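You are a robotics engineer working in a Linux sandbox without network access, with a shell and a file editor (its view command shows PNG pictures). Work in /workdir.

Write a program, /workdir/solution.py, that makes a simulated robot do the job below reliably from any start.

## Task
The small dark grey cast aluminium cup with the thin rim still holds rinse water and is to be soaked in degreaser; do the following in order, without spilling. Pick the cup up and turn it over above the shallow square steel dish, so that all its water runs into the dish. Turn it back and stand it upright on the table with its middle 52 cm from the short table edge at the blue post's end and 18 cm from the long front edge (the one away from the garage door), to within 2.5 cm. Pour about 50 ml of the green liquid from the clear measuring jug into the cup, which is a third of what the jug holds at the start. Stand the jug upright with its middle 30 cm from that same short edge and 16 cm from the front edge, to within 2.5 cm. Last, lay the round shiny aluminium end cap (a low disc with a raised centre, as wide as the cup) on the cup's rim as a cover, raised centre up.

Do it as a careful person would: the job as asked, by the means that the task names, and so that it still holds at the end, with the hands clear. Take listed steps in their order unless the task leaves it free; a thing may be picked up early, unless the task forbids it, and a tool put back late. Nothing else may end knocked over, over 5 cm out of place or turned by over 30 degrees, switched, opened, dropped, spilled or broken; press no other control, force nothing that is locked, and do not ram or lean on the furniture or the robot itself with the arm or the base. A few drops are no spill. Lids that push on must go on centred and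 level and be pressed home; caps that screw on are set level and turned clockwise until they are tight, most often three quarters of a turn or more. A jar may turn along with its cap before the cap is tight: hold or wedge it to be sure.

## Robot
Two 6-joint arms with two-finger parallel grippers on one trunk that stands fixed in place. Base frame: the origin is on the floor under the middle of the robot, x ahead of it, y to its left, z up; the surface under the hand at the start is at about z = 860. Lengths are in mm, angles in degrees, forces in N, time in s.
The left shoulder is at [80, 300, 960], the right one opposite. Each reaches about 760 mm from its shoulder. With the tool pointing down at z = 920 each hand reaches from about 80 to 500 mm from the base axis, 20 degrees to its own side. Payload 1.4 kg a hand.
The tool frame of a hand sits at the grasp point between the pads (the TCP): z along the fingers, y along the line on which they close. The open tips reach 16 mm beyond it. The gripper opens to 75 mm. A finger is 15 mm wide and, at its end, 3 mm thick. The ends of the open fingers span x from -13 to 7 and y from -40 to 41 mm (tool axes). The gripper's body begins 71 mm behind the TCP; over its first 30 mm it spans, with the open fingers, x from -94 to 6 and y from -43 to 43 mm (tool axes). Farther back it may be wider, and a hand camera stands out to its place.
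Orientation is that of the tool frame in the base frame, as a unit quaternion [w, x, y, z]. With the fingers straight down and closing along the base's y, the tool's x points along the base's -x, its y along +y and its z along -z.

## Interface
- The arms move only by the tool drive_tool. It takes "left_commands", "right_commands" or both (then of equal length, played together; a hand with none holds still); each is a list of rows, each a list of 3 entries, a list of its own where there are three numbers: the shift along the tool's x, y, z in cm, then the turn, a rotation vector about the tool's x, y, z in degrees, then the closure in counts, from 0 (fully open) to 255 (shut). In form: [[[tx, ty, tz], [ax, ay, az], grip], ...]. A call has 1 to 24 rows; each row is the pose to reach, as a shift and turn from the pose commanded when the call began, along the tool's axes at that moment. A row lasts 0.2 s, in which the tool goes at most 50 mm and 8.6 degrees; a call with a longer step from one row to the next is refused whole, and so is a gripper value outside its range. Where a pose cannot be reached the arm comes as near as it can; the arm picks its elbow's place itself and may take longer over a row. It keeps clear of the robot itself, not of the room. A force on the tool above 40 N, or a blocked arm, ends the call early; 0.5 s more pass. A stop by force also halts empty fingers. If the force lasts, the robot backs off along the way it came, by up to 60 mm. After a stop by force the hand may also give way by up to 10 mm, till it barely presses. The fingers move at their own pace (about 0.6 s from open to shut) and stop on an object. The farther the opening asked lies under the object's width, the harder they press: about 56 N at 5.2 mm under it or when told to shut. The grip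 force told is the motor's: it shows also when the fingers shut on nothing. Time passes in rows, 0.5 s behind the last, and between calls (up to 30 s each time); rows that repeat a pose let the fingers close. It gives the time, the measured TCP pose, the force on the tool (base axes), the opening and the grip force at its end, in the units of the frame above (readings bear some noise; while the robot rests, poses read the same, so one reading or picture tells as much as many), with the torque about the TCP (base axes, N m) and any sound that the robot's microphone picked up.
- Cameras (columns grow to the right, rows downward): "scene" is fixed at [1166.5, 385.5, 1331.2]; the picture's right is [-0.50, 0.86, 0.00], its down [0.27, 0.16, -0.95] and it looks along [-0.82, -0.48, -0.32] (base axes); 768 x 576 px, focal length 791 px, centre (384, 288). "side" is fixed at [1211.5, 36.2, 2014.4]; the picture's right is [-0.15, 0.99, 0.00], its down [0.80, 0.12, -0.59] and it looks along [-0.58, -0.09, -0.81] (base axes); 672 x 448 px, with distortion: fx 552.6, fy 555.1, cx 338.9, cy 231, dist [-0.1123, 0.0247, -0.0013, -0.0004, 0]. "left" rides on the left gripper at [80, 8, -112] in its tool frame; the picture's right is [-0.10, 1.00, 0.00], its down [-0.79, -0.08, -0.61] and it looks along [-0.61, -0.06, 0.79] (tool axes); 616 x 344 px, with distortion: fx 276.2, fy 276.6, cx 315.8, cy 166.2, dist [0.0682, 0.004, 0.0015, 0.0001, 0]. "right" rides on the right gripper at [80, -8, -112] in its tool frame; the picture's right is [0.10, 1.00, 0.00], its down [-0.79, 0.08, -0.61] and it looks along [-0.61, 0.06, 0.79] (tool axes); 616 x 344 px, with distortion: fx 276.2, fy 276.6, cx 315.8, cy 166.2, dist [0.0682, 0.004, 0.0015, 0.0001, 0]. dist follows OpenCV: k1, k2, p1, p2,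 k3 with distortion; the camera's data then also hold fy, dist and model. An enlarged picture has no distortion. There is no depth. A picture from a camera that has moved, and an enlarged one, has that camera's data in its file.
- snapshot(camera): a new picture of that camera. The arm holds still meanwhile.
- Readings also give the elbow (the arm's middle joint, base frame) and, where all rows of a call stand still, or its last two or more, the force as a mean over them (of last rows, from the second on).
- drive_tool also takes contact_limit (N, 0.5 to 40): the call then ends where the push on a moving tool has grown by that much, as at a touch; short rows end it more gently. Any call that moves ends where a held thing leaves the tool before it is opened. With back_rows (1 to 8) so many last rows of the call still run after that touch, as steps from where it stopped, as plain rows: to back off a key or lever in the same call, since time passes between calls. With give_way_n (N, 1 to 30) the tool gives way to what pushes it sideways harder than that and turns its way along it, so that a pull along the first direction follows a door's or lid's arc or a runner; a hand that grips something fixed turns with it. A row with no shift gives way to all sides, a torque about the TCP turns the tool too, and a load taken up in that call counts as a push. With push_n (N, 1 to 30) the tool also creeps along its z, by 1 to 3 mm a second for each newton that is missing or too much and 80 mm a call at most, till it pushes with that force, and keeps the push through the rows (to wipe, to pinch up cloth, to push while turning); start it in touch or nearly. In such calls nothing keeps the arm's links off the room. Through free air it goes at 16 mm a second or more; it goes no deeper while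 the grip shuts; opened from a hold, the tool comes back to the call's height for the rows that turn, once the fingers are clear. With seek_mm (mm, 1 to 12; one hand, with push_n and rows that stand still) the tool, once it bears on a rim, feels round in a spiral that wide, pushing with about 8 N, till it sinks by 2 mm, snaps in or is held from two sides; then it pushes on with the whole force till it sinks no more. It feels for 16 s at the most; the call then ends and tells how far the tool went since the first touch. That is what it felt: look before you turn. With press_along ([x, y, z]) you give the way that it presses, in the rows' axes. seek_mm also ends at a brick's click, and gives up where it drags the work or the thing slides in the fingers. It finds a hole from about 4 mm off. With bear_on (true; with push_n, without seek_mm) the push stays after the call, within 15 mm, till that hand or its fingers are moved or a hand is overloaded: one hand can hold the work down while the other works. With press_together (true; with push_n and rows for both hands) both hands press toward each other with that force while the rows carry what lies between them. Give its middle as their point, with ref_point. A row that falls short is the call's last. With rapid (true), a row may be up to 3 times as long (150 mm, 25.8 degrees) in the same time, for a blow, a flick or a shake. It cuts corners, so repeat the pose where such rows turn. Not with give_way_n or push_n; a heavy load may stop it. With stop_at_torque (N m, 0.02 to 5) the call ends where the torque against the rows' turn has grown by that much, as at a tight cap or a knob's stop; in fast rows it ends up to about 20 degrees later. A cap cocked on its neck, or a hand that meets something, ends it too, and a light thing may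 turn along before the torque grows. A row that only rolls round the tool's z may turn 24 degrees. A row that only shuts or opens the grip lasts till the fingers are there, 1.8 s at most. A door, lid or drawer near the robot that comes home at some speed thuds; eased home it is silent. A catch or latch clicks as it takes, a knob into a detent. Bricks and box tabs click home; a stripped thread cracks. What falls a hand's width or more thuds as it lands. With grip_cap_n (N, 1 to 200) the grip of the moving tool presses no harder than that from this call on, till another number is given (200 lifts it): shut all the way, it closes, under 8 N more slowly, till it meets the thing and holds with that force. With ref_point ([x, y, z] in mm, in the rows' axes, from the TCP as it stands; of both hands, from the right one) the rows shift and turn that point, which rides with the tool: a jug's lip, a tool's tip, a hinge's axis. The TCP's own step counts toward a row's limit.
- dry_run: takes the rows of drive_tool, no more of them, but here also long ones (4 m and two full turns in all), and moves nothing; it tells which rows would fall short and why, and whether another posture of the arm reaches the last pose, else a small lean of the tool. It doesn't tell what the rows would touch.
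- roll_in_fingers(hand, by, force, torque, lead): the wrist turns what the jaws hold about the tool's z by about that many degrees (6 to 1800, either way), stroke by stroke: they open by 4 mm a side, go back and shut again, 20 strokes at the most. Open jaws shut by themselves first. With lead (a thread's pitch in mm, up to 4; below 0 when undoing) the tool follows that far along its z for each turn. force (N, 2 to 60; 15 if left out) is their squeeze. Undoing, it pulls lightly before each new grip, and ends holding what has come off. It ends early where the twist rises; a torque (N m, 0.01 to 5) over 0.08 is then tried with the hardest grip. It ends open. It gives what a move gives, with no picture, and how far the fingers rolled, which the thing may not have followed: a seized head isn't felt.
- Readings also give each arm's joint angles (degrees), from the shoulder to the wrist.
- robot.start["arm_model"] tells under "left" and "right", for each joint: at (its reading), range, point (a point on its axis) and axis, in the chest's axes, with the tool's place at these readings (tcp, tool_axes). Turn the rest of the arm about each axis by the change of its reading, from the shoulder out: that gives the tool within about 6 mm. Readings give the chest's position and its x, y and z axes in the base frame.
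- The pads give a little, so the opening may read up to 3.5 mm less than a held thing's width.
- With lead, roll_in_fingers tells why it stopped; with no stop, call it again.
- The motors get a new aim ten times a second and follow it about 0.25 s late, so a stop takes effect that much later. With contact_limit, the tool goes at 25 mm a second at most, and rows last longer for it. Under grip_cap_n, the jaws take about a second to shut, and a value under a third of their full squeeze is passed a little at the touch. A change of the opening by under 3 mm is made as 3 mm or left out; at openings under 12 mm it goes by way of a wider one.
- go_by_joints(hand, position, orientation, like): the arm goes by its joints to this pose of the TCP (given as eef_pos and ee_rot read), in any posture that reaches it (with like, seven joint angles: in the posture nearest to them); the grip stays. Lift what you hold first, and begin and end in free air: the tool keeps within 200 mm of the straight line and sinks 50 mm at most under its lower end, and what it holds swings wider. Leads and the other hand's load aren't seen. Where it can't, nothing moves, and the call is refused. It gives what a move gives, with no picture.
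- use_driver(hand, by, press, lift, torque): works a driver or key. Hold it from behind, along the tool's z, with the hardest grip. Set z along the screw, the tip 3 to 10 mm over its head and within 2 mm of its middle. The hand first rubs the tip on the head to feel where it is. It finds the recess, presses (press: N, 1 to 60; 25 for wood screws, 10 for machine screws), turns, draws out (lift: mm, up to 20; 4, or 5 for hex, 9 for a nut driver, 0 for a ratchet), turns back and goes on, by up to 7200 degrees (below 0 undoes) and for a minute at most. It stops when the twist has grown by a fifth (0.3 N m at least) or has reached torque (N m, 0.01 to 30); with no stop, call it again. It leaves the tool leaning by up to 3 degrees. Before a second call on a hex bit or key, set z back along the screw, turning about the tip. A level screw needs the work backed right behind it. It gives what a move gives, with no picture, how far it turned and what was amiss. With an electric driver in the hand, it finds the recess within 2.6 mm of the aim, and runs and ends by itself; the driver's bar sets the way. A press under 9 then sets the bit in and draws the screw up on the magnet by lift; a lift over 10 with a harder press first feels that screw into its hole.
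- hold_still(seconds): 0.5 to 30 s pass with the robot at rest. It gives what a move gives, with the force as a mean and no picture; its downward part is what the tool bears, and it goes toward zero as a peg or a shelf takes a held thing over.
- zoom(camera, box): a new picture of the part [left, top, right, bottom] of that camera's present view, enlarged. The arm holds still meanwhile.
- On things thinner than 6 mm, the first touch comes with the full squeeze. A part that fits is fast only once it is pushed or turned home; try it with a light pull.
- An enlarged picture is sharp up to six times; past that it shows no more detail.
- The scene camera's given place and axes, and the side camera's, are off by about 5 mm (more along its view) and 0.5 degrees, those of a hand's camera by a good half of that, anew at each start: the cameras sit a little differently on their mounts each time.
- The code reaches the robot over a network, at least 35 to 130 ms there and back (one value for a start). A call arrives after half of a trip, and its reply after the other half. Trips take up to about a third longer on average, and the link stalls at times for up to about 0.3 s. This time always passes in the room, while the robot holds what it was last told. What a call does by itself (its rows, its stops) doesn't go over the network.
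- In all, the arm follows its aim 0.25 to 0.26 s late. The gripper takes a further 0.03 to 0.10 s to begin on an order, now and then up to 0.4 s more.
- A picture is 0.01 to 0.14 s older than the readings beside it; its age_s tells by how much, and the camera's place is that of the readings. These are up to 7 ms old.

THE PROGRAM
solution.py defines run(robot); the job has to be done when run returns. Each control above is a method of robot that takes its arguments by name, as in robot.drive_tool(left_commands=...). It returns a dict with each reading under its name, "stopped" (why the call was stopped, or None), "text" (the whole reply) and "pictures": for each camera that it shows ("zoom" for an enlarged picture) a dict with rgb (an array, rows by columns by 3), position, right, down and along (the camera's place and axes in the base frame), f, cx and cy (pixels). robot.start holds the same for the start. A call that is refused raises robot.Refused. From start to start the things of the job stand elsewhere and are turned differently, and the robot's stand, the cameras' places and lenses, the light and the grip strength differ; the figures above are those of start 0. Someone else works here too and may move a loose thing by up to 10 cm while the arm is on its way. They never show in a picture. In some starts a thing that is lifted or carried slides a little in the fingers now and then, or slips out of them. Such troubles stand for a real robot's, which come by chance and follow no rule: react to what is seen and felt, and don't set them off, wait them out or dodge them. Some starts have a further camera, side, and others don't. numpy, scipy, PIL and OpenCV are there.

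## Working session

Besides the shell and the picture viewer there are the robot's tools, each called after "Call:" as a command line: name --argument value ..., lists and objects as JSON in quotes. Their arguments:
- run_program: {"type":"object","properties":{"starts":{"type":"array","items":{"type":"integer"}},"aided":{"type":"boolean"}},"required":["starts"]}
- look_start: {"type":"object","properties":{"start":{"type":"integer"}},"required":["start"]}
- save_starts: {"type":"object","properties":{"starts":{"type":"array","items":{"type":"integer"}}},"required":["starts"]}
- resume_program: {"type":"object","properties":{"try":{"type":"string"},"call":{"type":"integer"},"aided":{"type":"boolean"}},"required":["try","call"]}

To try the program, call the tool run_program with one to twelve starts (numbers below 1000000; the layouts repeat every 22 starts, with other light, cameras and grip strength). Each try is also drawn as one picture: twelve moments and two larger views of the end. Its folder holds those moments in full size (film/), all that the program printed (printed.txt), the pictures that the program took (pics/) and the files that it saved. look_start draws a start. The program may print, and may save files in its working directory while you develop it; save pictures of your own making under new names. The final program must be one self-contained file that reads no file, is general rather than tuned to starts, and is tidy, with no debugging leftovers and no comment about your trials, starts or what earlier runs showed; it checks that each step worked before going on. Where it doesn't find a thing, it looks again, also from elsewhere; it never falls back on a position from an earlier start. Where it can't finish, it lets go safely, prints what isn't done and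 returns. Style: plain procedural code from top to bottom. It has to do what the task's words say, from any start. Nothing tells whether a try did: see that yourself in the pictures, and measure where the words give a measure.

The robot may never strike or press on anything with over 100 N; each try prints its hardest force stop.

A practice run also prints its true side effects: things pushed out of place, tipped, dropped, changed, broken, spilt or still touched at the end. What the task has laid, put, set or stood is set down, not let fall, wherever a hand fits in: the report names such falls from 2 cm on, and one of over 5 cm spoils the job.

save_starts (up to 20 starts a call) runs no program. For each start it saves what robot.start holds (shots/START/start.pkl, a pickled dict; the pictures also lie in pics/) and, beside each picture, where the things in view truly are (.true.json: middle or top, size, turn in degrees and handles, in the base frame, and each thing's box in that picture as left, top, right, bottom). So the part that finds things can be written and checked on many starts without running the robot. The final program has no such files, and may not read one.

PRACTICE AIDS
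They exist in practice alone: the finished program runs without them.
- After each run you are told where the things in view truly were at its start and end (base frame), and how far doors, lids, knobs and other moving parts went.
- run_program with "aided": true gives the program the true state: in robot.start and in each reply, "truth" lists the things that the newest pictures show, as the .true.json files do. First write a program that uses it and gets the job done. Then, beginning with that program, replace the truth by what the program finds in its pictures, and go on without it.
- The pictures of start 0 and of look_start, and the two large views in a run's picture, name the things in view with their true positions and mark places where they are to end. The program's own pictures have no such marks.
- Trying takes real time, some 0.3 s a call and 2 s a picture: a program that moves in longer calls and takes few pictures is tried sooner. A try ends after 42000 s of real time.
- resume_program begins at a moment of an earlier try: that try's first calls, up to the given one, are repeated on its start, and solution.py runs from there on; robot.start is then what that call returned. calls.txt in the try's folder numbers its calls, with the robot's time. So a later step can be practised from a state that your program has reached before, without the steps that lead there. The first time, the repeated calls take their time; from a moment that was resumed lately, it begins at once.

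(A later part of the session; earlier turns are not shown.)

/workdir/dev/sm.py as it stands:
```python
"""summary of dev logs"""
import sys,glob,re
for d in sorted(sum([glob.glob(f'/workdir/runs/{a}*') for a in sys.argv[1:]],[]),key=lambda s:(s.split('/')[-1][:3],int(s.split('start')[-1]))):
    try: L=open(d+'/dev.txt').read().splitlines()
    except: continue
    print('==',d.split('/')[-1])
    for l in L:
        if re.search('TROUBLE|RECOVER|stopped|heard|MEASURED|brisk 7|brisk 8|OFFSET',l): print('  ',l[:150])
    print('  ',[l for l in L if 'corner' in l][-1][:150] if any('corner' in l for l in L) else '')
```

Call:
run_program --starts '[24,26,27,30,33,35,38,39,40,41,42,9]' --aided true

```text
start 24: the program ran to its end; ended at 446 s after 280 calls; force stops 0; side effects: none; picture: runs/030_start24/film.png
truly, at the start (base frame, mm): cast filter bowl middle [459.0, 46.0, 888.0], turned -15.0 degrees; square weighing dish middle [452.0, -201.0, 866.0], turned 3.0 degrees; table front strip top [525.0, -270.0, 860.0], turned -90.0 degrees; measuring jug middle [628.0, 225.0, 932.0], turned -90.0 degrees; round bearing end cap middle [611.0, -160.0, 868.0], turned -121.0 degrees; dark v-belt sheave middle [804.0, 302.0, 872.0], turned -90.0 degrees; steel spur gear middle [725.0, -405.0, 874.0], turned -90.0 degrees; set-screw shaft collar middle [700.0, -480.0, 867.0], turned -90.0 degrees; split coupling cover middle [810.0, 426.0, 892.0], turned -90.0 degrees; bearing inner ring middle [821.0, 163.0, 892.0], turned to 0.0 degrees (shut 0.0, open 360.0); black pillow block bearing middle [823.0, 163.0, 893.0], turned -90.0 degrees
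truly, at the end (base frame, mm): cast filter bowl middle [570.0, 1.0, 888.0], turned -26.0 degrees; square weighing dish middle [452.0, -201.0, 866.0], turned 3.0 degrees; table front strip top [525.0, -270.0, 860.0], turned -90.0 degrees; measuring jug middle [552.0, 206.0, 932.0], turned -90.0 degrees; round bearing end cap middle [571.0, -1.0, 923.0], turned -106.0 degrees
truly, parts that move: bearing inner ring turns from 0 (shut) to 360 (open) degrees: 0 at the start, 0 to 0 on the way, 0 at the end; long puller jaw turns from -4 (shut) to 45 (open) degrees: -0 at the start, -0 to -0 on the way, -0 at the end; short puller jaw turns from -4 (shut) to 45 (open) degrees: -0 at the start, -0 to -0 on the way, -0 at the end; puller forcing screw turns from 0 (shut) to 6912 (open) degrees: 1440 at the start, 1440 to 1440 on the way, 1440 at the end
Done. The cup holds about 54 ml.

start 26: the program ran to its end; ended at 432 s after 265 calls; force stops 0; side effects: none; picture: runs/030_start26/film.png
truly, at the start (base frame, mm): cast filter bowl middle [504.0, -13.0, 888.0], turned -24.0 degrees; square weighing dish middle [498.0, -253.0, 866.0], turned 97.0 degrees; table front strip top [475.0, -220.0, 860.0], turned -90.0 degrees; measuring jug middle [599.0, 336.0, 932.0], turned -90.0 degrees; round bearing end cap middle [590.0, -50.0, 868.0], turned -90.0 degrees; steel spur gear middle [675.0, -355.0, 874.0], turned -90.0 degrees; set-screw shaft collar middle [650.0, -430.0, 867.0], turned -90.0 degrees; dark v-belt sheave middle [754.0, 352.0, 872.0], turned -90.0 degrees; tin with rust-guard oil middle [665.0, -545.0, 882.0], turned -90.0 degrees; scrubbing brush middle [765.0, -365.0, 877.0], turned -8.0 degrees; bearing inner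 ring middle [771.0, 213.0, 892.0], turned to 0.0 degrees (shut 0.0, open 360.0); black pillow block bearing middle [773.0, 213.0, 893.0], turned -90.0 degrees; push-type grease gun middle [772.0, -455.0, 879.0], turned 2.0 degrees; split coupling cover middle [760.0, 476.0, 892.0], turned -90.0 degrees; polished stepped shaft middle [822.0, 327.0, 873.0], turned -90.0 degrees
truly, at the end (base frame, mm): cast filter bowl middle [525.0, 51.0, 888.0], turned -16.0 degrees; square weighing dish middle [498.0, -253.0, 866.0], turned 97.0 degrees; table front strip top [475.0, -220.0, 860.0], turned -90.0 degrees; measuring jug middle [505.0, 259.0, 932.0], turned -91.0 degrees; round bearing end cap middle [525.0, 50.0, 923.0], turned -78.0 degrees; set-screw shaft collar middle [650.0, -430.0, 867.0], turned -90.0 degrees; steel spur gear middle [675.0, -355.0, 874.0], turned -90.0 degrees
truly, parts that move: bearing inner ring turns from 0 (shut) to 360 (open) degrees: 0 at the start, 0 to 0 on the way, 0 at the end; long puller jaw turns from -4 (shut) to 45 (open) degrees: -0 at the start, -0 to -0 on the way, -0 at the end; short puller jaw turns from -4 (shut) to 45 (open) degrees: -0 at the start, -0 to -0 on the way, -0 at the end; puller forcing screw turns from 0 (shut) to 6912 (open) degrees: 1440 at the start, 1440 to 1440 on the way, 1440 at the end
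Done. The cup holds about 46 ml.

start 27: the program ran to its end; ended at 459 s after 276 calls; force stops 0; side effects: none; picture: runs/030_start27/film.png
truly, at the start (base frame, mm): cast filter bowl middle [489.0, -40.0, 888.0], turned 76.0 degrees; square weighing dish middle [477.0, -182.0, 866.0], turned -62.0 degrees; table front strip top [525.0, -270.0, 860.0], turned -90.0 degrees; measuring jug middle [536.0, 221.0, 932.0], turned -90.0 degrees; round bearing end cap middle [621.0, -154.0, 868.0], turned -6.0 degrees; steel spur gear middle [725.0, -405.0, 874.0], turned -90.0 degrees; set-screw shaft collar middle [700.0, -480.0, 867.0], turned -90.0 degrees; scrubbing brush middle [815.0, -415.0, 877.0], turned -8.0 degrees; tin with rust-guard oil middle [715.0, -595.0, 882.0], turned -90.0 degrees
truly, at the end (base frame, mm): cast filter bowl middle [569.0, -1.0, 888.0], turned 78.0 degrees; square weighing dish middle [477.0, -182.0, 866.0], turned -62.0 degrees; table front strip top [525.0, -270.0, 860.0], turned -90.0 degrees; measuring jug middle [552.0, 214.0, 932.0], turned -91.0 degrees; round bearing end cap middle [569.0, -4.0, 923.0], turned 10.0 degrees
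truly, parts that move: bearing inner ring turns from 0 (shut) to 360 (open) degrees: 0 at the start, 0 to 0 on the way, 0 at the end; long puller jaw turns from -4 (shut) to 45 (open) degrees: -0 at the start, -0 to -0 on the way, -0 at the end; short puller jaw turns from -4 (shut) to 45 (open) degrees: -0 at the start, -0 to -0 on the way, -0 at the end
Done. The cup holds about 53 ml.

start 30: the program ran to its end; ended at 418 s after 255 calls; force stops 0; side effects: none; picture: runs/030_start30/film.png
truly, at the start (base frame, mm): cast filter bowl middle [457.0, 35.0, 888.0], turned 84.0 degrees; square weighing dish middle [501.0, -220.0, 866.0], turned 9.0 degrees; table front strip top [475.0, -270.0, 860.0], turned -90.0 degrees; measuring jug middle [404.0, 188.0, 932.0], turned -90.0 degrees; round bearing end cap middle [590.0, -100.0, 868.0], turned -90.0 degrees; dark v-belt sheave middle [754.0, 302.0, 872.0], turned -90.0 degrees; split coupling cover middle [760.0, 426.0, 892.0], turned -90.0 degrees; steel spur gear middle [675.0, -405.0, 874.0], turned -90.0 degrees; bearing inner ring middle [771.0, 163.0, 892.0], turned to 0.0 degrees (shut 0.0, open 360.0); black pillow block bearing middle [773.0, 163.0, 893.0], turned -90.0 degrees; set-screw shaft collar middle [650.0, -480.0, 867.0], turned -90.0 degrees; polished stepped shaft middle [822.0, 277.0, 873.0], turned -90.0 degrees; long puller jaw middle [878.0, 285.0, 868.0], turned to -0.0 degrees (shut -4.0, open 45.0); scrubbing brush middle [765.0, -415.0, 877.0], turned -8.0 degrees; tin with rust-guard oil middle [665.0, -595.0, 882.0], turned -90.0 degrees; short puller jaw middle [899.0, 253.0, 868.0], turned to -0.0 degrees (shut -4.0, open 45.0)
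truly, at the end (base frame, mm): cast filter bowl middle [519.0, -5.0, 888.0], turned 81.0 degrees; square weighing dish middle [501.0, -220.0, 866.0], turned 9.0 degrees; table front strip top [475.0, -270.0, 860.0], turned -90.0 degrees; measuring jug middle [503.0, 201.0, 932.0], turned -90.0 degrees; round bearing end cap middle [519.0, -5.0, 923.0], turned -78.0 degrees; set-screw shaft collar middle [650.0, -480.0, 867.0], turned -90.0 degrees
truly, parts that move: bearing inner ring turns from 0 (shut) to 360 (open) degrees: 0 at the start, 0 to 0 on the way, 0 at the end; long puller jaw turns from -4 (shut) to 45 (open) degrees: -0 at the start, -0 to -0 on the way, -0 at the end; short puller jaw turns from -4 (shut) to 45 (open) degrees: -0 at the start, -0 to -0 on the way, -0 at the end
Done. The cup holds about 52 ml.

start 33: the program ran to its end; ended at 436 s after 267 calls; force stops 0; side effects: none; picture: runs/030_start33/film.png
truly, at the start (base frame, mm): cast filter bowl middle [477.0, -112.0, 888.0], turned -22.0 degrees; square weighing dish middle [511.0, -373.0, 866.0], turned -173.0 degrees; table front strip top [525.0, -320.0, 860.0], turned -90.0 degrees; measuring jug middle [515.0, 192.0, 932.0], turned -90.0 degrees; round bearing end cap middle [613.0, -164.0, 868.0], turned 81.0 degrees; steel spur gear middle [725.0, -455.0, 874.0], turned -90.0 degrees; set-screw shaft collar middle [700.0, -530.0, 867.0], turned -90.0 degrees
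truly, at the end (base frame, mm): cast filter bowl middle [580.0, -50.0, 888.0], turned -22.0 degrees; square weighing dish middle [511.0, -373.0, 866.0], turned -173.0 degrees; table front strip top [525.0, -320.0, 860.0], turned -90.0 degrees; measuring jug middle [552.0, 164.0, 932.0], turned -89.0 degrees; round bearing end cap middle [579.0, -51.0, 923.0], turned 90.0 degrees
truly, parts that move: bearing inner ring turns from 0 (shut) to 360 (open) degrees: 0 at the start, 0 to 0 on the way, 0 at the end; short puller jaw turns from -4 (shut) to 45 (open) degrees: -0 at the start, -0 to -0 on the way, -0 at the end; long puller jaw turns from -4 (shut) to 45 (open) degrees: -0 at the start, -0 to -0 on the way, -0 at the end
Done. The cup holds about 48 ml.

start 35: the program ran to its end; ended at 452 s after 274 calls; force stops 0; side effects: none; picture: runs/030_start35/film.png
truly, at the start (base frame, mm): cast filter bowl middle [498.0, 72.0, 888.0], turned -5.0 degrees; square weighing dish middle [463.0, -155.0, 866.0], turned 43.0 degrees; table front strip top [525.0, -220.0, 860.0], turned -90.0 degrees; measuring jug middle [595.0, 372.0, 932.0], turned -90.0 degrees; round bearing end cap middle [640.0, -50.0, 868.0], turned -90.0 degrees; set-screw shaft collar middle [700.0, -430.0, 867.0], turned -90.0 degrees; steel spur gear middle [725.0, -355.0, 874.0], turned -90.0 degrees; tin with rust-guard oil middle [715.0, -545.0, 882.0], turned -90.0 degrees; dark v-belt sheave middle [804.0, 352.0, 872.0], turned -90.0 degrees; bearing inner ring middle [821.0, 213.0, 892.0], turned to 0.0 degrees (shut 0.0, open 360.0); black pillow block bearing middle [823.0, 213.0, 893.0], turned -90.0 degrees; push-type grease gun middle [822.0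, -455.0, 879.0], turned 2.0 degrees; split coupling cover middle [810.0, 476.0, 892.0], turned -90.0 degrees
truly, at the end (base frame, mm): cast filter bowl middle [569.0, 44.0, 888.0], turned -12.0 degrees; square weighing dish middle [463.0, -155.0, 866.0], turned 43.0 degrees; table front strip top [525.0, -220.0, 860.0], turned -90.0 degrees; measuring jug middle [555.0, 264.0, 932.0], turned -91.0 degrees; round bearing end cap middle [567.0, 43.0, 923.0], turned -80.0 degrees
truly, parts that move: bearing inner ring turns from 0 (shut) to 360 (open) degrees: 0 at the start, 0 to 0 on the way, 0 at the end; long puller jaw turns from -4 (shut) to 45 (open) degrees: -0 at the start, -0 to -0 on the way, -0 at the end; short puller jaw turns from -4 (shut) to 45 (open) degrees: -0 at the start, -0 to -0 on the way, -0 at the end; puller forcing screw turns from 0 (shut) to 6912 (open) degrees: 1440 at the start, 1440 to 1440 on the way, 1440 at the end
Done. The cup holds about 48 ml.

start 38: the program ran to its end; ended at 551 s after 336 calls; force stops 0; side effects: none; picture: runs/030_start38/film.png
truly, at the start (base frame, mm): cast filter bowl middle [580.0, -137.0, 888.0], turned -56.0 degrees; square weighing dish middle [561.0, -284.0, 866.0], turned -143.0 degrees; table front strip top [625.0, -270.0, 860.0], turned -90.0 degrees; measuring jug middle [647.0, 309.0, 932.0], turned -90.0 degrees; round bearing end cap middle [703.0, -187.0, 868.0], turned 160.0 degrees; steel spur gear middle [825.0, -405.0, 874.0], turned -90.0 degrees; set-screw shaft collar middle [800.0, -480.0, 867.0], turned -90.0 degrees
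truly, at the end (base frame, mm): cast filter bowl middle [677.0, 1.0, 888.0], turned -47.0 degrees; square weighing dish middle [561.0, -284.0, 866.0], turned -143.0 degrees; table front strip top [625.0, -270.0, 860.0], turned -90.0 degrees; measuring jug middle [655.0, 214.0, 932.0], turned -92.0 degrees; round bearing end cap middle [674.0, 2.0, 923.0], turned -174.0 degrees
truly, parts that move: bearing inner ring turns from 0 (shut) to 360 (open) degrees: 0 at the start, 0 to 0 on the way, 0 at the end; long puller jaw turns from -4 (shut) to 45 (open) degrees: -0 at the start, -0 to -0 on the way, -0 at the end; short puller jaw turns from -4 (shut) to 45 (open) degrees: -0 at the start, -0 to -0 on the way, -0 at the end
Done. The cup holds about 54 ml.

start 39: the program ran to its end; ended at 935 s after 532 calls; force stops 0; side effects: none; picture: runs/030_start39/film.png
truly, at the start (base frame, mm): cast filter bowl middle [563.0, -43.0, 888.0], turned 137.0 degrees; square weighing dish middle [500.0, -335.0, 866.0], turned -44.0 degrees; table front strip top [575.0, -320.0, 860.0], turned -90.0 degrees; measuring jug middle [565.0, 120.0, 932.0], turned -90.0 degrees; round bearing end cap middle [623.0, -165.0, 868.0], turned -129.0 degrees; steel spur gear middle [775.0, -455.0, 874.0], turned -90.0 degrees; set-screw shaft collar middle [750.0, -530.0, 867.0], turned -90.0 degrees
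truly, at the end (base frame, mm): cast filter bowl middle [623.0, -48.0, 888.0], turned 132.0 degrees; square weighing dish middle [500.0, -335.0, 866.0], turned -44.0 degrees; table front strip top [575.0, -320.0, 860.0], turned -90.0 degrees; measuring jug middle [603.0, 165.0, 932.0], turned -81.0 degrees; round bearing end cap middle [621.0, -48.0, 923.0], turned -121.0 degrees
truly, parts that move: bearing inner ring turns from 0 (shut) to 360 (open) degrees: 0 at the start, 0 to 0 on the way, 0 at the end; long puller jaw turns from -4 (shut) to 45 (open) degrees: -0 at the start, -0 to -0 on the way, -0 at the end; short puller jaw turns from -4 (shut) to 45 (open) degrees: -0 at the start, -0 to -0 on the way, -0 at the end
Trouble: the jug does not sit well in the fingers.
Trouble: the jug does not sit well in the fingers.
Trouble: the right arm stopped: stopped in row 10 (right hand): the held thing left the tool; the commanded pose is now the measured one.
Done. The cup holds about 48 ml.

start 40: the program ran to its end; ended at 506 s after 318 calls; force stops 0; side effects: none; picture: runs/030_start40/film.png
truly, at the start (base frame, mm): cast filter bowl middle [454.0, 32.0, 888.0], turned 93.0 degrees; square weighing dish middle [443.0, -198.0, 866.0], turned 92.0 degrees; table front strip top [475.0, -220.0, 860.0], turned -90.0 degrees; measuring jug middle [584.0, 296.0, 932.0], turned -90.0 degrees; round bearing end cap middle [492.0, -52.0, 868.0], turned -165.0 degrees; dark v-belt sheave middle [754.0, 352.0, 872.0], turned -90.0 degrees; bearing inner ring middle [771.0, 213.0, 892.0], turned to 0.0 degrees (shut 0.0, open 360.0); black pillow block bearing middle [773.0, 213.0, 893.0], turned -90.0 degrees; split coupling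 cover middle [760.0, 476.0, 892.0], turned -90.0 degrees; polished stepped shaft middle [822.0, 327.0, 873.0], turned -90.0 degrees; tin with rust-guard oil middle [665.0, -545.0, 882.0], turned -90.0 degrees
truly, at the end (base frame, mm): cast filter bowl middle [526.0, 53.0, 888.0], turned 89.0 degrees; square weighing dish middle [443.0, -198.0, 866.0], turned 92.0 degrees; table front strip top [475.0, -220.0, 860.0], turned -90.0 degrees; measuring jug middle [508.0, 262.0, 932.0], turned -89.0 degrees; round bearing end cap middle [525.0, 52.0, 923.0], turned -159.0 degrees; set-screw shaft collar middle [650.0, -430.0, 867.0], turned -90.0 degrees; steel spur gear middle [675.0, -355.0, 874.0], turned -90.0 degrees
truly, parts that move: bearing inner ring turns from 0 (shut) to 360 (open) degrees: 0 at the start, 0 to 0 on the way, 0 at the end; short puller jaw turns from -4 (shut) to 45 (open) degrees: -0 at the start, -0 to -0 on the way, -0 at the end; long puller jaw turns from -4 (shut) to 45 (open) degrees: -0 at the start, -0 to -0 on the way, -0 at the end; puller forcing screw turns from 0 (shut) to 6912 (open) degrees: 1440 at the start, 1440 to 1440 on the way, 1440 at the end
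Trouble: the right arm stopped: stopped in row 9 (right hand): the held thing left the tool; the commanded pose is now the measured one.
Done. The cup holds about 47 ml.

start 41: the program ran to its end; ended at 475 s after 271 calls; force stops 0; side effects: none; picture: runs/030_start41/film.png
truly, at the start (base frame, mm): cast filter bowl middle [555.0, 41.0, 888.0], turned 117.0 degrees; square weighing dish middle [498.0, -251.0, 866.0], turned -81.0 degrees; table front strip top [575.0, -270.0, 860.0], turned -90.0 degrees; measuring jug middle [665.0, 257.0, 932.0], turned -90.0 degrees; round bearing end cap middle [690.0, -100.0, 868.0], turned -90.0 degrees; steel spur gear middle [775.0, -405.0, 874.0], turned -90.0 degrees; set-screw shaft collar middle [750.0, -480.0, 867.0], turned -90.0 degrees
truly, at the end (base frame, mm): cast filter bowl middle [621.0, 0.0, 888.0], turned 110.0 degrees; square weighing dish middle [498.0, -251.0, 866.0], turned -81.0 degrees; table front strip top [575.0, -270.0, 860.0], turned -90.0 degrees; measuring jug middle [601.0, 206.0, 932.0], turned -91.0 degrees; round bearing end cap middle [620.0, 0.0, 923.0], turned -78.0 degrees
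truly, parts that move: bearing inner ring turns from 0 (shut) to 360 (open) degrees: 0 at the start, 0 to 0 on the way, 0 at the end; long puller jaw turns from -4 (shut) to 45 (open) degrees: -0 at the start, -0 to -0 on the way, -0 at the end; short puller jaw turns from -4 (shut) to 45 (open) degrees: -0 at the start, -0 to -0 on the way, -0 at the end; puller forcing screw turns from 0 (shut) to 6912 (open) degrees: 1440 at the start, 1440 to 1440 on the way, 1440 at the end
Done. The cup holds about 44 ml.

start 42: the program ran to its end; ended at 442 s after 273 calls; force stops 0; side effects: none; picture: runs/030_start42/film.png
truly, at the start (base frame, mm): cast filter bowl middle [428.0, -127.0, 888.0], turned -75.0 degrees; square weighing dish middle [509.0, -300.0, 866.0], turned -5.0 degrees; table front strip top [525.0, -320.0, 860.0], turned -90.0 degrees; measuring jug middle [512.0, 88.0, 932.0], turned -90.0 degrees; round bearing end cap middle [640.0, -150.0, 868.0], turned -90.0 degrees; steel spur gear middle [725.0, -455.0, 874.0], turned -90.0 degrees; set-screw shaft collar middle [700.0, -530.0, 867.0], turned -90.0 degrees; dark v-belt sheave middle [804.0, 252.0, 872.0], turned -90.0 degrees; split coupling cover middle [810.0, 376.0, 892.0], turned -90.0 degrees; scrubbing brush middle [815.0, -465.0, 877.0], turned -8.0 degrees
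truly, at the end (base frame, mm): cast filter bowl middle [574.0, -53.0, 888.0], turned -29.0 degrees; square weighing dish middle [509.0, -300.0, 866.0], turned -5.0 degrees; table front strip top [525.0, -320.0, 860.0], turned -90.0 degrees; measuring jug middle [552.0, 160.0, 932.0], turned -90.0 degrees; round bearing end cap middle [573.0, -56.0, 923.0], turned -78.0 degrees
truly, parts that move: bearing inner ring turns from 0 (shut) to 360 (open) degrees: 0 at the start, 0 to 0 on the way, 0 at the end; long puller jaw turns from -4 (shut) to 45 (open) degrees: -0 at the start, -0 to -0 on the way, -0 at the end; short puller jaw turns from -4 (shut) to 45 (open) degrees: -0 at the start, -0 to -0 on the way, -0 at the end
Done. The cup holds about 53 ml.

start 9: the program ran to its end; ended at 594 s after 340 calls; force stops 0; side effects: none; picture: runs/030_start9/film.png
truly, at the start (base frame, mm): cast filter bowl middle [549.0, -31.0, 888.0], turned -72.0 degrees; square weighing dish middle [567.0, -396.0, 866.0], turned -175.0 degrees; table front strip top [525.0, -320.0, 860.0], turned -90.0 degrees; measuring jug middle [593.0, 151.0, 932.0], turned -90.0 degrees; round bearing end cap middle [640.0, -150.0, 868.0], turned -90.0 degrees; steel spur gear middle [725.0, -455.0, 874.0], turned -90.0 degrees; set-screw shaft collar middle [700.0, -530.0, 867.0], turned -90.0 degrees; dark v-belt sheave middle [804.0, 252.0, 872.0], turned -90.0 degrees; split coupling cover middle [810.0, 376.0, 892.0], turned -90.0 degrees
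truly, at the end (base frame, mm): cast filter bowl middle [572.0, -48.0, 888.0], turned -76.0 degrees; square weighing dish middle [567.0, -396.0, 866.0], turned -175.0 degrees; table front strip top [525.0, -320.0, 860.0], turned -90.0 degrees; measuring jug middle [553.0, 163.0, 932.0], turned -89.0 degrees; round bearing end cap middle [570.0, -48.0, 923.0], turned -77.0 degrees
truly, parts that move: bearing inner ring turns from 0 (shut) to 360 (open) degrees: 0 at the start, 0 to 0 on the way, 0 at the end; grease gun nozzle slides from 0 (shut) to 14 (open) mm: -0 at the start, -0 to -0 on the way, -0 at the end; long puller jaw turns from -4 (shut) to 45 (open) degrees: -0 at the start, -0 to -0 on the way, -0 at the end; short puller jaw turns from -4 (shut) to 45 (open) degrees: -0 at the start, -0 to -0 on the way, -0 at the end
Trouble: the left arm stopped: left hand out of reach, approached as far as the arm can.
Done. The cup holds about 49 ml.
```

```bash
cd /workdir/dev && python sm.py 030 2>&1 | head -120; cat src/10_head.py
```

```text
== 030_start9
   [59 102.2] TROUBLE in travel the left arm stopped: left hand out of reach, approached as far as the arm can
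   [59 102.2] TROUBLE in empty_cup the left arm stopped: left hand out of reach, approached as far as the arm can
   [59 102.2] RECOVER
   [63 117.2] TROUBLE in travel the left arm stopped: left hand out of reach, approached as far as the arm can
   [242 449.2] brisk 75.15 left err [4.8, 0.5, -6.0] F [3.0, -1.6, -4.0] open 9.60 jug at [423.7, -123.0, 914.8] tilt 56.79 true 57 cerr [5.0, -1.2, 1.1]
   [253 462.5] MEASURED 49.26
   [327 575.4] OFFSET [-0.7, 0.3, 0.0] true [0.0, 0.0, 38.0]
   [335 584.2] OFFSET [-1.1, -0.1, 0.0] true [-2.0, 0.0, 35.0]
   [335 584.2] corner [1.7, -7.0] jug [0.8 0.2] dish [-1.2  0.6] cup [ 1.7 -0.4] cap [ 4.1 -0. ]
== 030_start24
   [174 304.2] brisk 75.15 left err [5.3, 0.6, -3.3] F [4.0, -3.0, -3.2] open 9.50 jug at [424.3, -84.0, 917.5] tilt 56.34 true 57 cerr [1.4, -1.0, 1.2]
   [184 315.9] MEASURED 54.19
   [260 425.3] OFFSET [-0.2, -2.5, 0.0] true [0.0, -2.0, 36.0]
   [267 429.3] OFFSET [1.2, -0.5, 0.0] true [2.0, 0.0, 36.0]
   [275 436.7] OFFSET [1.4, -1.1, 0.0] true [1.0, -2.0, 35.0]
   [275 436.7] corner [0.4, -8.6] jug [3.1 0.4] dish [-4.7  0. ] cup [-1.5 -1. ] cap [-1.2  3.2]
== 030_start26
   [161 294.8] brisk 75.15 left err [3.4, 0.8, -3.1] F [-0.8, -0.3, -3.6] open 9.60 jug at [382.8, -38.9, 917.6] tilt 56.48 true 56 cerr [5.3, 3.3, 0.1]
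   [171 306.6] MEASURED 45.57
   [246 412.7] OFFSET [-2.6, -1.3, 0.0] true [-2.0, -2.0, 37.0]
   [252 415.7] OFFSET [0.2, 0.3, 0.0] true [0.0, 0.0, 37.0]
   [260 423.4] OFFSET [-0.4, -0.6, 0.0] true [0.0, -1.0, 35.0]
   [260 423.4] corner [2.8, -11.0] jug [ 1.6 -1. ] dish [-0.9 -0.9] cup [ 1.  -0.9] cap [3.  0.7]
== 030_start27
   [174 310.1] brisk 75.15 left err [5.0, -0.8, -2.8] F [0.6, 0.2, -4.0] open 9.60 jug at [422.1, -87.0, 918.0] tilt 56.59 true 57 cerr [-0.5, 1.0, 0.5]
   [183 321.2] MEASURED 52.95
   [263 441.8] OFFSET [-0.7, -0.2, 0.0] true [0.0, 0.0, 39.0]
   [271 449.5] OFFSET [-0.7, -2.7, 0.0] true [0.0, -3.0, 35.0]
   [271 449.5] corner [0.3, -9.4] jug [ 0.8 -0.7] dish [-0.8 -0.4] cup [-2.2 -0.6] cap [-2.3  2.7]
== 030_start30
   [162 288.7] brisk 75.15 left err [3.6, 0.7, -7.4] F [2.9, -1.3, -4.5] open 9.50 jug at [368.6, -80.0, 913.5] tilt 57.22 true 57 cerr [3.1, 4.1, 0.4]
   [174 302.4] MEASURED 51.72
   [242 401.2] OFFSET [-1.1, 0.3, 0.0] true [-1.0, 0.0, 38.0]
   [250 409.1] OFFSET [-0.8, -0.4, 0.0] true [0.0, 0.0, 35.0]
   [250 409.1] corner [1.7, -10.7] jug [-1.4 -1.3] dish [-0.1 -0.1] cup [1.9 1.1] cap [1.6 0.9]
== 030_start33
   [171 302.1] brisk 75.15 left err [5.0, 1.2, -4.7] F [6.1, -2.7, -2.2] open 9.50 jug at [428.5, -124.0, 916.2] tilt 56.63 true 57 cerr [1.4, -0.8, 1.6]
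   [182 314.8] MEASURED 48.03
   [254 419.3] OFFSET [-0.7, -0.5, 0.0] true [-1.0, -1.0, 37.0]
   [262 427.0] OFFSET [-0.8, -0.6, 0.0] true [-1.0, -1.0, 35.0]
   [262 427.0] corner [0.8, -7.7] jug [ 0.1 -1.4] dish [-1.7  0.2] cup [-1.1  0.2] cap [0.3 0.4]
== 030_start35
   [171 308.4] brisk 75.15 left err [6.4, -1.3, 0.3] F [4.1, -1.8, -3.5] open 9.70 jug at [433.3, -53.1, 921.3] tilt 56.67 true 57 cerr [2.6, 0.3, 1.6]
   [180 319.5] MEASURED 48.03
   [255 429.9] OFFSET [1.3, 1.1, 0.0] true [1.0, 1.0, 38.0]
   [261 433.5] OFFSET [-0.3, -0.6, 0.0] true [-1.0, 0.0, 37.0]
   [269 442.7] OFFSET [-1.4, -0.9, 0.0] true [-2.0, -1.0, 35.0]
   [269 442.7] corner [1.4, -10.1] jug [ 1.2 -0.2] dish [-2.4 -1.4] cup [ 0.3 -0. ] cap [2.5 0.8]
== 030_start38
   [165 311.4] brisk 75.15 left err [4.3, 1.5, -3.7] F [4.6, -2.3, -3.1] open 9.50 jug at [535.4, -92.4, 917.2] tilt 56.78 true 56 cerr [-0.2, 1.9, 0.4]
   [177 325.4] MEASURED 41.87
   [214 385.0] brisk 74.30 left err [3.6, 2.3, -8.7] F [6.9, -2.9, -1.4] open 9.50 jug at [533.8, -91.3, 912.3] tilt 57.09 true 57 cerr [-2.2, 0.8, 0.3]
   [224 397.1] MEASURED 54.19
   [295 511.6] OFFSET [-3.1, -3.8, 0.0] true [-5.0, -3.0, 36.0]
   [304 518.5] OFFSET [1.8, -0.1, 0.0] true [0.0, 0.0, 36.0]
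   [313 524.5] OFFSET [-2.0, -1.1, 0.0] true [-4.0, -1.0, 41.0]
   [322 530.5] OFFSET [-2.1, 0.4, 0.0] true [-3.0, 1.0, 40.0]
   [330 538.1] OFFSET [-2.1, 1.7, 0.0] true [-3.0, 1.0, 35.0]
   [330 538.1] corner [1.2, -6.1] jug [ 2.6 -0.2] dish [-3.3  0.9] cup [-2.8  1.6] cap [2.4 4.8]
== 030_start39
   [145 262.7] TROUBLE in dose the jug does not sit well in the fingers
   [145 262.7] RECOVER
   [253 471.4] TROUBLE in dose the jug does not sit well in the fingers
   [253 471.4] RECOVER
   [376 712.2] brisk 75.15 left err [4.2, 1.4, -5.7] F [0.9, 1.0, -2.9] open 9.50 jug at [474.5, -127.7, 915.2] tilt 56.87 true 57 cerr [1.7, 1.3, -1.6]
   [387 725.3] MEASURED 48.03
   [444 813.7] stopped stopped in row 10 (right hand): the held thing left the tool; the commanded pose is now the measured one
   [444 818.1] TROUBLE in travel the right arm stopped: stopped in row 10 (right hand): the held thing left the tool; the commanded pose is now the measu
   [444 818.1] TROUBLE in cover_cup the right arm stopped: stopped in row 10 (right hand): the held thing left the tool; the commanded pose is now the me
   [444 818.1] RECOVER
   [519 916.5] OFFSET [-0.8, 0.0, 0.0] true [-2.0, 0.0, 36.0]
   [527 925.0] OFFSET [-0.8, -0.6, 0.0] true [-2.0, 0.0, 35.0]
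   [527 925.0] corner [1.3, -7.5] jug [ 0.4 -2.7] dish [-2.9 -1.4] cup [-1.6  1.4] cap [0.4 1.1]
== 030_start40
   [163 295.9] brisk 75.15 left err [5.3, -0.9, 1.1] F [5.5, -2.7, -1.6] open 9.60 jug at [387.3, -39.0, 921.8] tilt 56.45 true 56 cerr [2.2, 2.1, 2.4]
   [173 307.7] MEASURED 46.80
   [233 396.5] stopped stopped in row 9 (right hand): the held thing left the tool; the commanded pose is now the measured one
   [233 400.6] TROUBLE in travel the right arm stopped: stopped in row 9 (right hand): the held thing left the tool; the commanded pose is now the measur
   [233 400.6] TROUBLE in cover_cup the right arm stopped: stopped in row 9 (right hand): the held thing left the tool; the commanded pose is now the mea
   [233 400.6] RECOVER
   [305 490.0] OFFSET [-0.5, -0.9, 0.0] true [-1.0, -1.0, 38.0]
   [313 497.5] OFFSET [-0.3, -1.1, 0.0] true [-1.0, -1.0, 35.0]
   [313 497.5] corner [2.3, -7.0] jug [3.  0.1] dish [-1.3 -1. ] cup [0.5 1.2] cap [1.3 2. ]
== 030_start41
   [175 327.7] brisk 75.15 left err [6.0, 1.9, -2.5] F [-0.4, 0.5, -3.6] open 9.60 jug at [481.1, -90.1, 918.3] tilt 56.55 true 56 cerr [4.3, 2.7, -5.2]
   [184 339.3] MEASURED 44.33
   [258 455.8] OFFSET [-1.2, 0.7, 0.0] true [-1.0, 0.0, 36.0]
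   [266 464.2] OFFSET [-0.4, -0.4, 0.0] true [-1.0, 0.0, 35.0]
   [266 464.2] corner [0.7, -10.6] jug [ 1.6 -4.2] dish [-1.8 -2.3] cup [ 0.8 -2.1] cap [ 1.8 -2.7]
== 030_start42
   [172 303.1] brisk 75.15 left err [6.5, 0.1, -1.8] F [6.3, -2.8, -2.8] open 9.70 jug at [427.1, -126.9, 918.9] tilt 56.59 true 58 cerr [4.1, 4.1, 0.4]
   [184 316.8] MEASURED 52.95
   [260 425.9] OFFSET [-0.7, -1.0, 0.0] true [-1.0, -2.0, 39.0]
   [268 433.3] OFFSET [-1.2, -1.8, 0.0] true [-1.0, -3.0, 35.0]
   [268 433.3] corner [1.7, -8.8] jug [ 0.4 -1.9] dish [0.7 0.4] cup [1.  0.9] cap [2.4 4.2]
"""Empty the cup into the dish, stand it at its place, pour degreaser in and cover it.

All seeing is done with the hand cameras, by fitting the outlines of the things to the edges in
the pictures. A Kalman filter learns how far each arm's readings are off from those fits and from
the room's straight lines. Lengths are in mm and angles in degrees. A pose is (position, axes). A
thing's own frame has its origin in the middle of its foot, and the jug's x points at its spout.
"""
import itertools
from contextlib import suppress

import cv2
import numpy as np
from scipy.ndimage import maximum_filter
from scipy.spatial import KDTree
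from scipy.spatial.transform import Rotation

TABLE = 860.0
HANDS = ("left", "right")
OTHER = {"left": "right", "right": "left"}
X, Y, Z = np.eye(3)

# Goals, as distances from the table's front edge and from its short edge.
GOALS = {"cup": (180.0, 520.0), "jug": (160.0, 300.0)}
GOAL_TRIM = {"cup": 5.0, "jug": 17.0}
DOSE_ML = 50.0
ENOUGH_ML = 43.0

# The room that each thing takes up, as upright cylinders: x, y, radius, bottom, top.
SOLIDS = {
    "cup": [(0, 0, 31, 0, 55)],
    "cap": [(0, 0, 31, 0, 16)],
    "dish": [(0, 0, 62, 0, 12)] + [(x, y, 24, 0, 12) for x in (-38, 38) for y in (-38, 38)],
    "jug": [(0, 0, 53, 0, 40), (0, 0, 57, 55, 95), (0, 0, 60, 110, 145), (62, 0, 8, 143, 145),
            (56, 0, 8, 130, 134), (-72, 0, 13, 125, 140), (-92, 0, 12, 30, 140)],
}
HEIGHT = {"cup": 55.0, "cap": 15.0, "dish": 12.0, "jug": 145.0}
# Balls that cover a finger (y from its pad) and the rest of the hand: x, y, z, radius.
FINGER_BALLS = np.array([(1, 2, 11, 6), (-1, 3, -2, 8), (-2, 4, -16, 9), (-19, 4, -16, 9),
                         (-6, 7, -36, 13), (-36, 7, -36, 13), (-8, 11, -56, 16),
                         (-44, 11, -56, 16), (-79, 11, -60, 16)], float)
BODY_BALLS = np.array([(x, y, -86, 25) for x in (-17, -71) for y in (-26, 26)]
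                      + [(80, 0, -112, 20), (40, 0, -128, 18), (-44, 0, -130, 36),
                         (-44, 0, -175, 42), (-100, 0, -166, 36)], float)

# Where the filter keeps its unknowns. Per arm: six joint offsets, the shift of the camera on its
# mount and the shift of the arm's base. Per thing, and for the table's corner: x and y.
SLOTS = {"left": slice(0, 12), "right": slice(12, 24), "cup": slice(24, 26), "cap": slice(26, 28),
         "dish": slice(28, 30), "jug": slice(30, 32), "corner": slice(32, 34)}
ARM_DOUBT = np.array([0.6, 0.7, 0.7, 3, 3, 3, 4, 4, 4, 30, 30, 30])
TIP_DOUBT = 3.0
MOST_JOINT_ERROR = 8.6
ARM_DRIFT = np.array([0.08, 0.05, 0.05, 0.15, 0.15, 0.2, 0, 0, 0, 0.4, 0.4, 0.4])
FINGER_BIAS = np.array([-2.9, -1.1, 0.1])

# Commands lead the joints by a slack for sag and friction. The part for friction is the push.
MOST_SLACK = np.array([2.5, 4, 4, 7, 7, 7])
MOST_PUSH = np.array([0.17, 0.45, 0.32, 0.35, 0.2, 0.25])

# Views of the table: swing towards the other arm, reach, height and pitch of the hand.
VIEWS = {"left": [(0, 320, 250, 30), (32, 330, 250, 26), (-15, 220, 200, 8), (10, 210, 200, 8)],
         "right": [(32, 330, 250, 26), (0, 320, 250, 30), (15, 250, 220, 16), (0, 210, 200, 8)]}
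MORE_VIEWS = [(-12, 280, 230, 24), (14, 340, 260, 26), (45, 300, 240, 20), (22, 220, 200, 8)]
PARKED = (-15, 220, 210, 10)
WATCHER = {"jug": "left", "dish": "right", "cup": "right", "cap": "right"}
LEAST_SEEN = 0.22
GOOD_FIT = {"cup": 0.37, "cap": 0.3, "dish": 0.38, "jug": 0.27}

# Grips: pitches of the fingers, best first; openings before and during the hold.
PITCHES = {"cup": (52, 55, 58, 48, 44), "cap": (45, 48, 51, 54, 40, 35), "jug": (66, 70, 62)}
WIDE = {"cup": 75, "cap": 75, "jug": 30}
HELD = {"cup": (57, 65), "cap": (41, 47), "jug": (6, 14)}
CARRIER = {"cup": "right", "cap": "right", "jug": "left"}
SEAT_DOUBT = {"cup": (1.2, 1.2, 1.2, 0.6, 2, 0), "cap": (1.2, 1.2, 1.2, 0.4, 1, 0),
              "jug": (2, 2, 2, 3, 3, 3)}
LIKELY_SLIDE = {"cup": 8, "cap": 0, "jug": 8}
MOST_SLIDE = {"cup": 10, "cap": 6, "jug": 18}
LOAD_DOUBT = {"cup": 0.4, "cap": 0.2, "jug": 1.0}
CARRY_PACE = 0.5
CARRY_ROOM = {"cup": 14, "cap": 18, "jug": 24}
TIPPING_ROOM = {"cup": (11, 9), "jug": (14, 5)}
HAND_ROOM = 22
MOST_LEAN = 14

SPOUT = np.array([70.0, 0, 144])
JUG_SHRINK = np.array([0.987] * 3 + [1] * 3)
SCALE_MARKS = (120.4, 107.0, 93.5, 79.7, 65.2, 50.4, 34.7)
CUP_BORE = 28.0
CUP_FLOOR = 7.0
CAP_FLANGE = 8.0

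# The full jug begins to pour at ONSET, and each further degree frees so many ml. A brisk tip
# from BRINK and back lets a share of that run out.
BRINK = 61.0
ONSET = 67.9
ML_PER_DEGREE = 9.2
SHARE = 0.72

link = {}
arms = {}
belief = {}
headings = {}
progress = {}


class Trouble(Exception):
    """A step has not gone as planned."""


# ---------------------------------------------------------------- geometry

def turn(vector):
    """Rotation matrices from rotation vectors."""
    vector = np.asarray(vector, float)
    matrices = Rotation.from_rotvec(vector.reshape(-1, 3), degrees=True).as_matrix()
    return matrices.reshape(vector.shape + (3,))


def about(axis, angle):
    return turn(np.asarray(angle, float)[..., None] * axis)


def turn_vector(matrix):
    return Rotation.from_matrix(matrix).as_rotvec(degrees=True)


def apply(matrix, vector):
    return (matrix @ np.asarray(vector, float)[..., None])[..., 0]


def length(vector):
    return np.linalg.norm(vector, axis=-1)


def unit(vector):
    return vector / (length(vector)[..., None] + 1e-12)


def level(azimuth):
    """The horizontal unit vector with that azimuth."""
    angle = np.radians(azimuth)
    return np.stack([np.cos(angle), np.sin(angle), 0 * angle], -1)


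def azimuth_of(vector):
    return np.degrees(np.arctan2(vector[..., 1], vector[..., 0]))


def tilt_of(axes):
    return np.degrees(np.arccos(np.clip(axes[..., 2, 2], -1, 1)))


def wrapped(angle):
    return (angle + 180) % 360 - 180


def tool_axes(azimuth, pitch):
    """The fingers point towards the azimuth, raised by pitch from straight down."""
    return about(Z, azimuth) @ about(Y, 180 - np.asarray(pitch, float))


def compose(outer, inner):
    return outer[0] + apply(outer[1], inner[0]), outer[1] @ inner[1]


def inverse(pose):
    back = np.swapaxes(pose[1], -1, -2)
    return -apply(back, pose[0]), back


def shifted(pose, shift):
    return pose[0] + shift, pose[1]


def eased(count):
    """So many shares that lead from 0 to 1, setting off and ending gently."""
    return (1 - np.cos(np.pi * np.arange(1, count + 1) / count)) / 2


def between(start, end):
    """Closely spaced poses on the straight way from one pose to another."""
    swing = turn_vector(end[1] @ start[1].T)
    count = 2 + int(max(length(end[0] - start[0]) / 8, length(swing) / 3))
    share = np.linspace(0, 1, count)[:, None]
    return start[0] + share * (end[0] - start[0]), turn(share * swing) @ start[1]
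```

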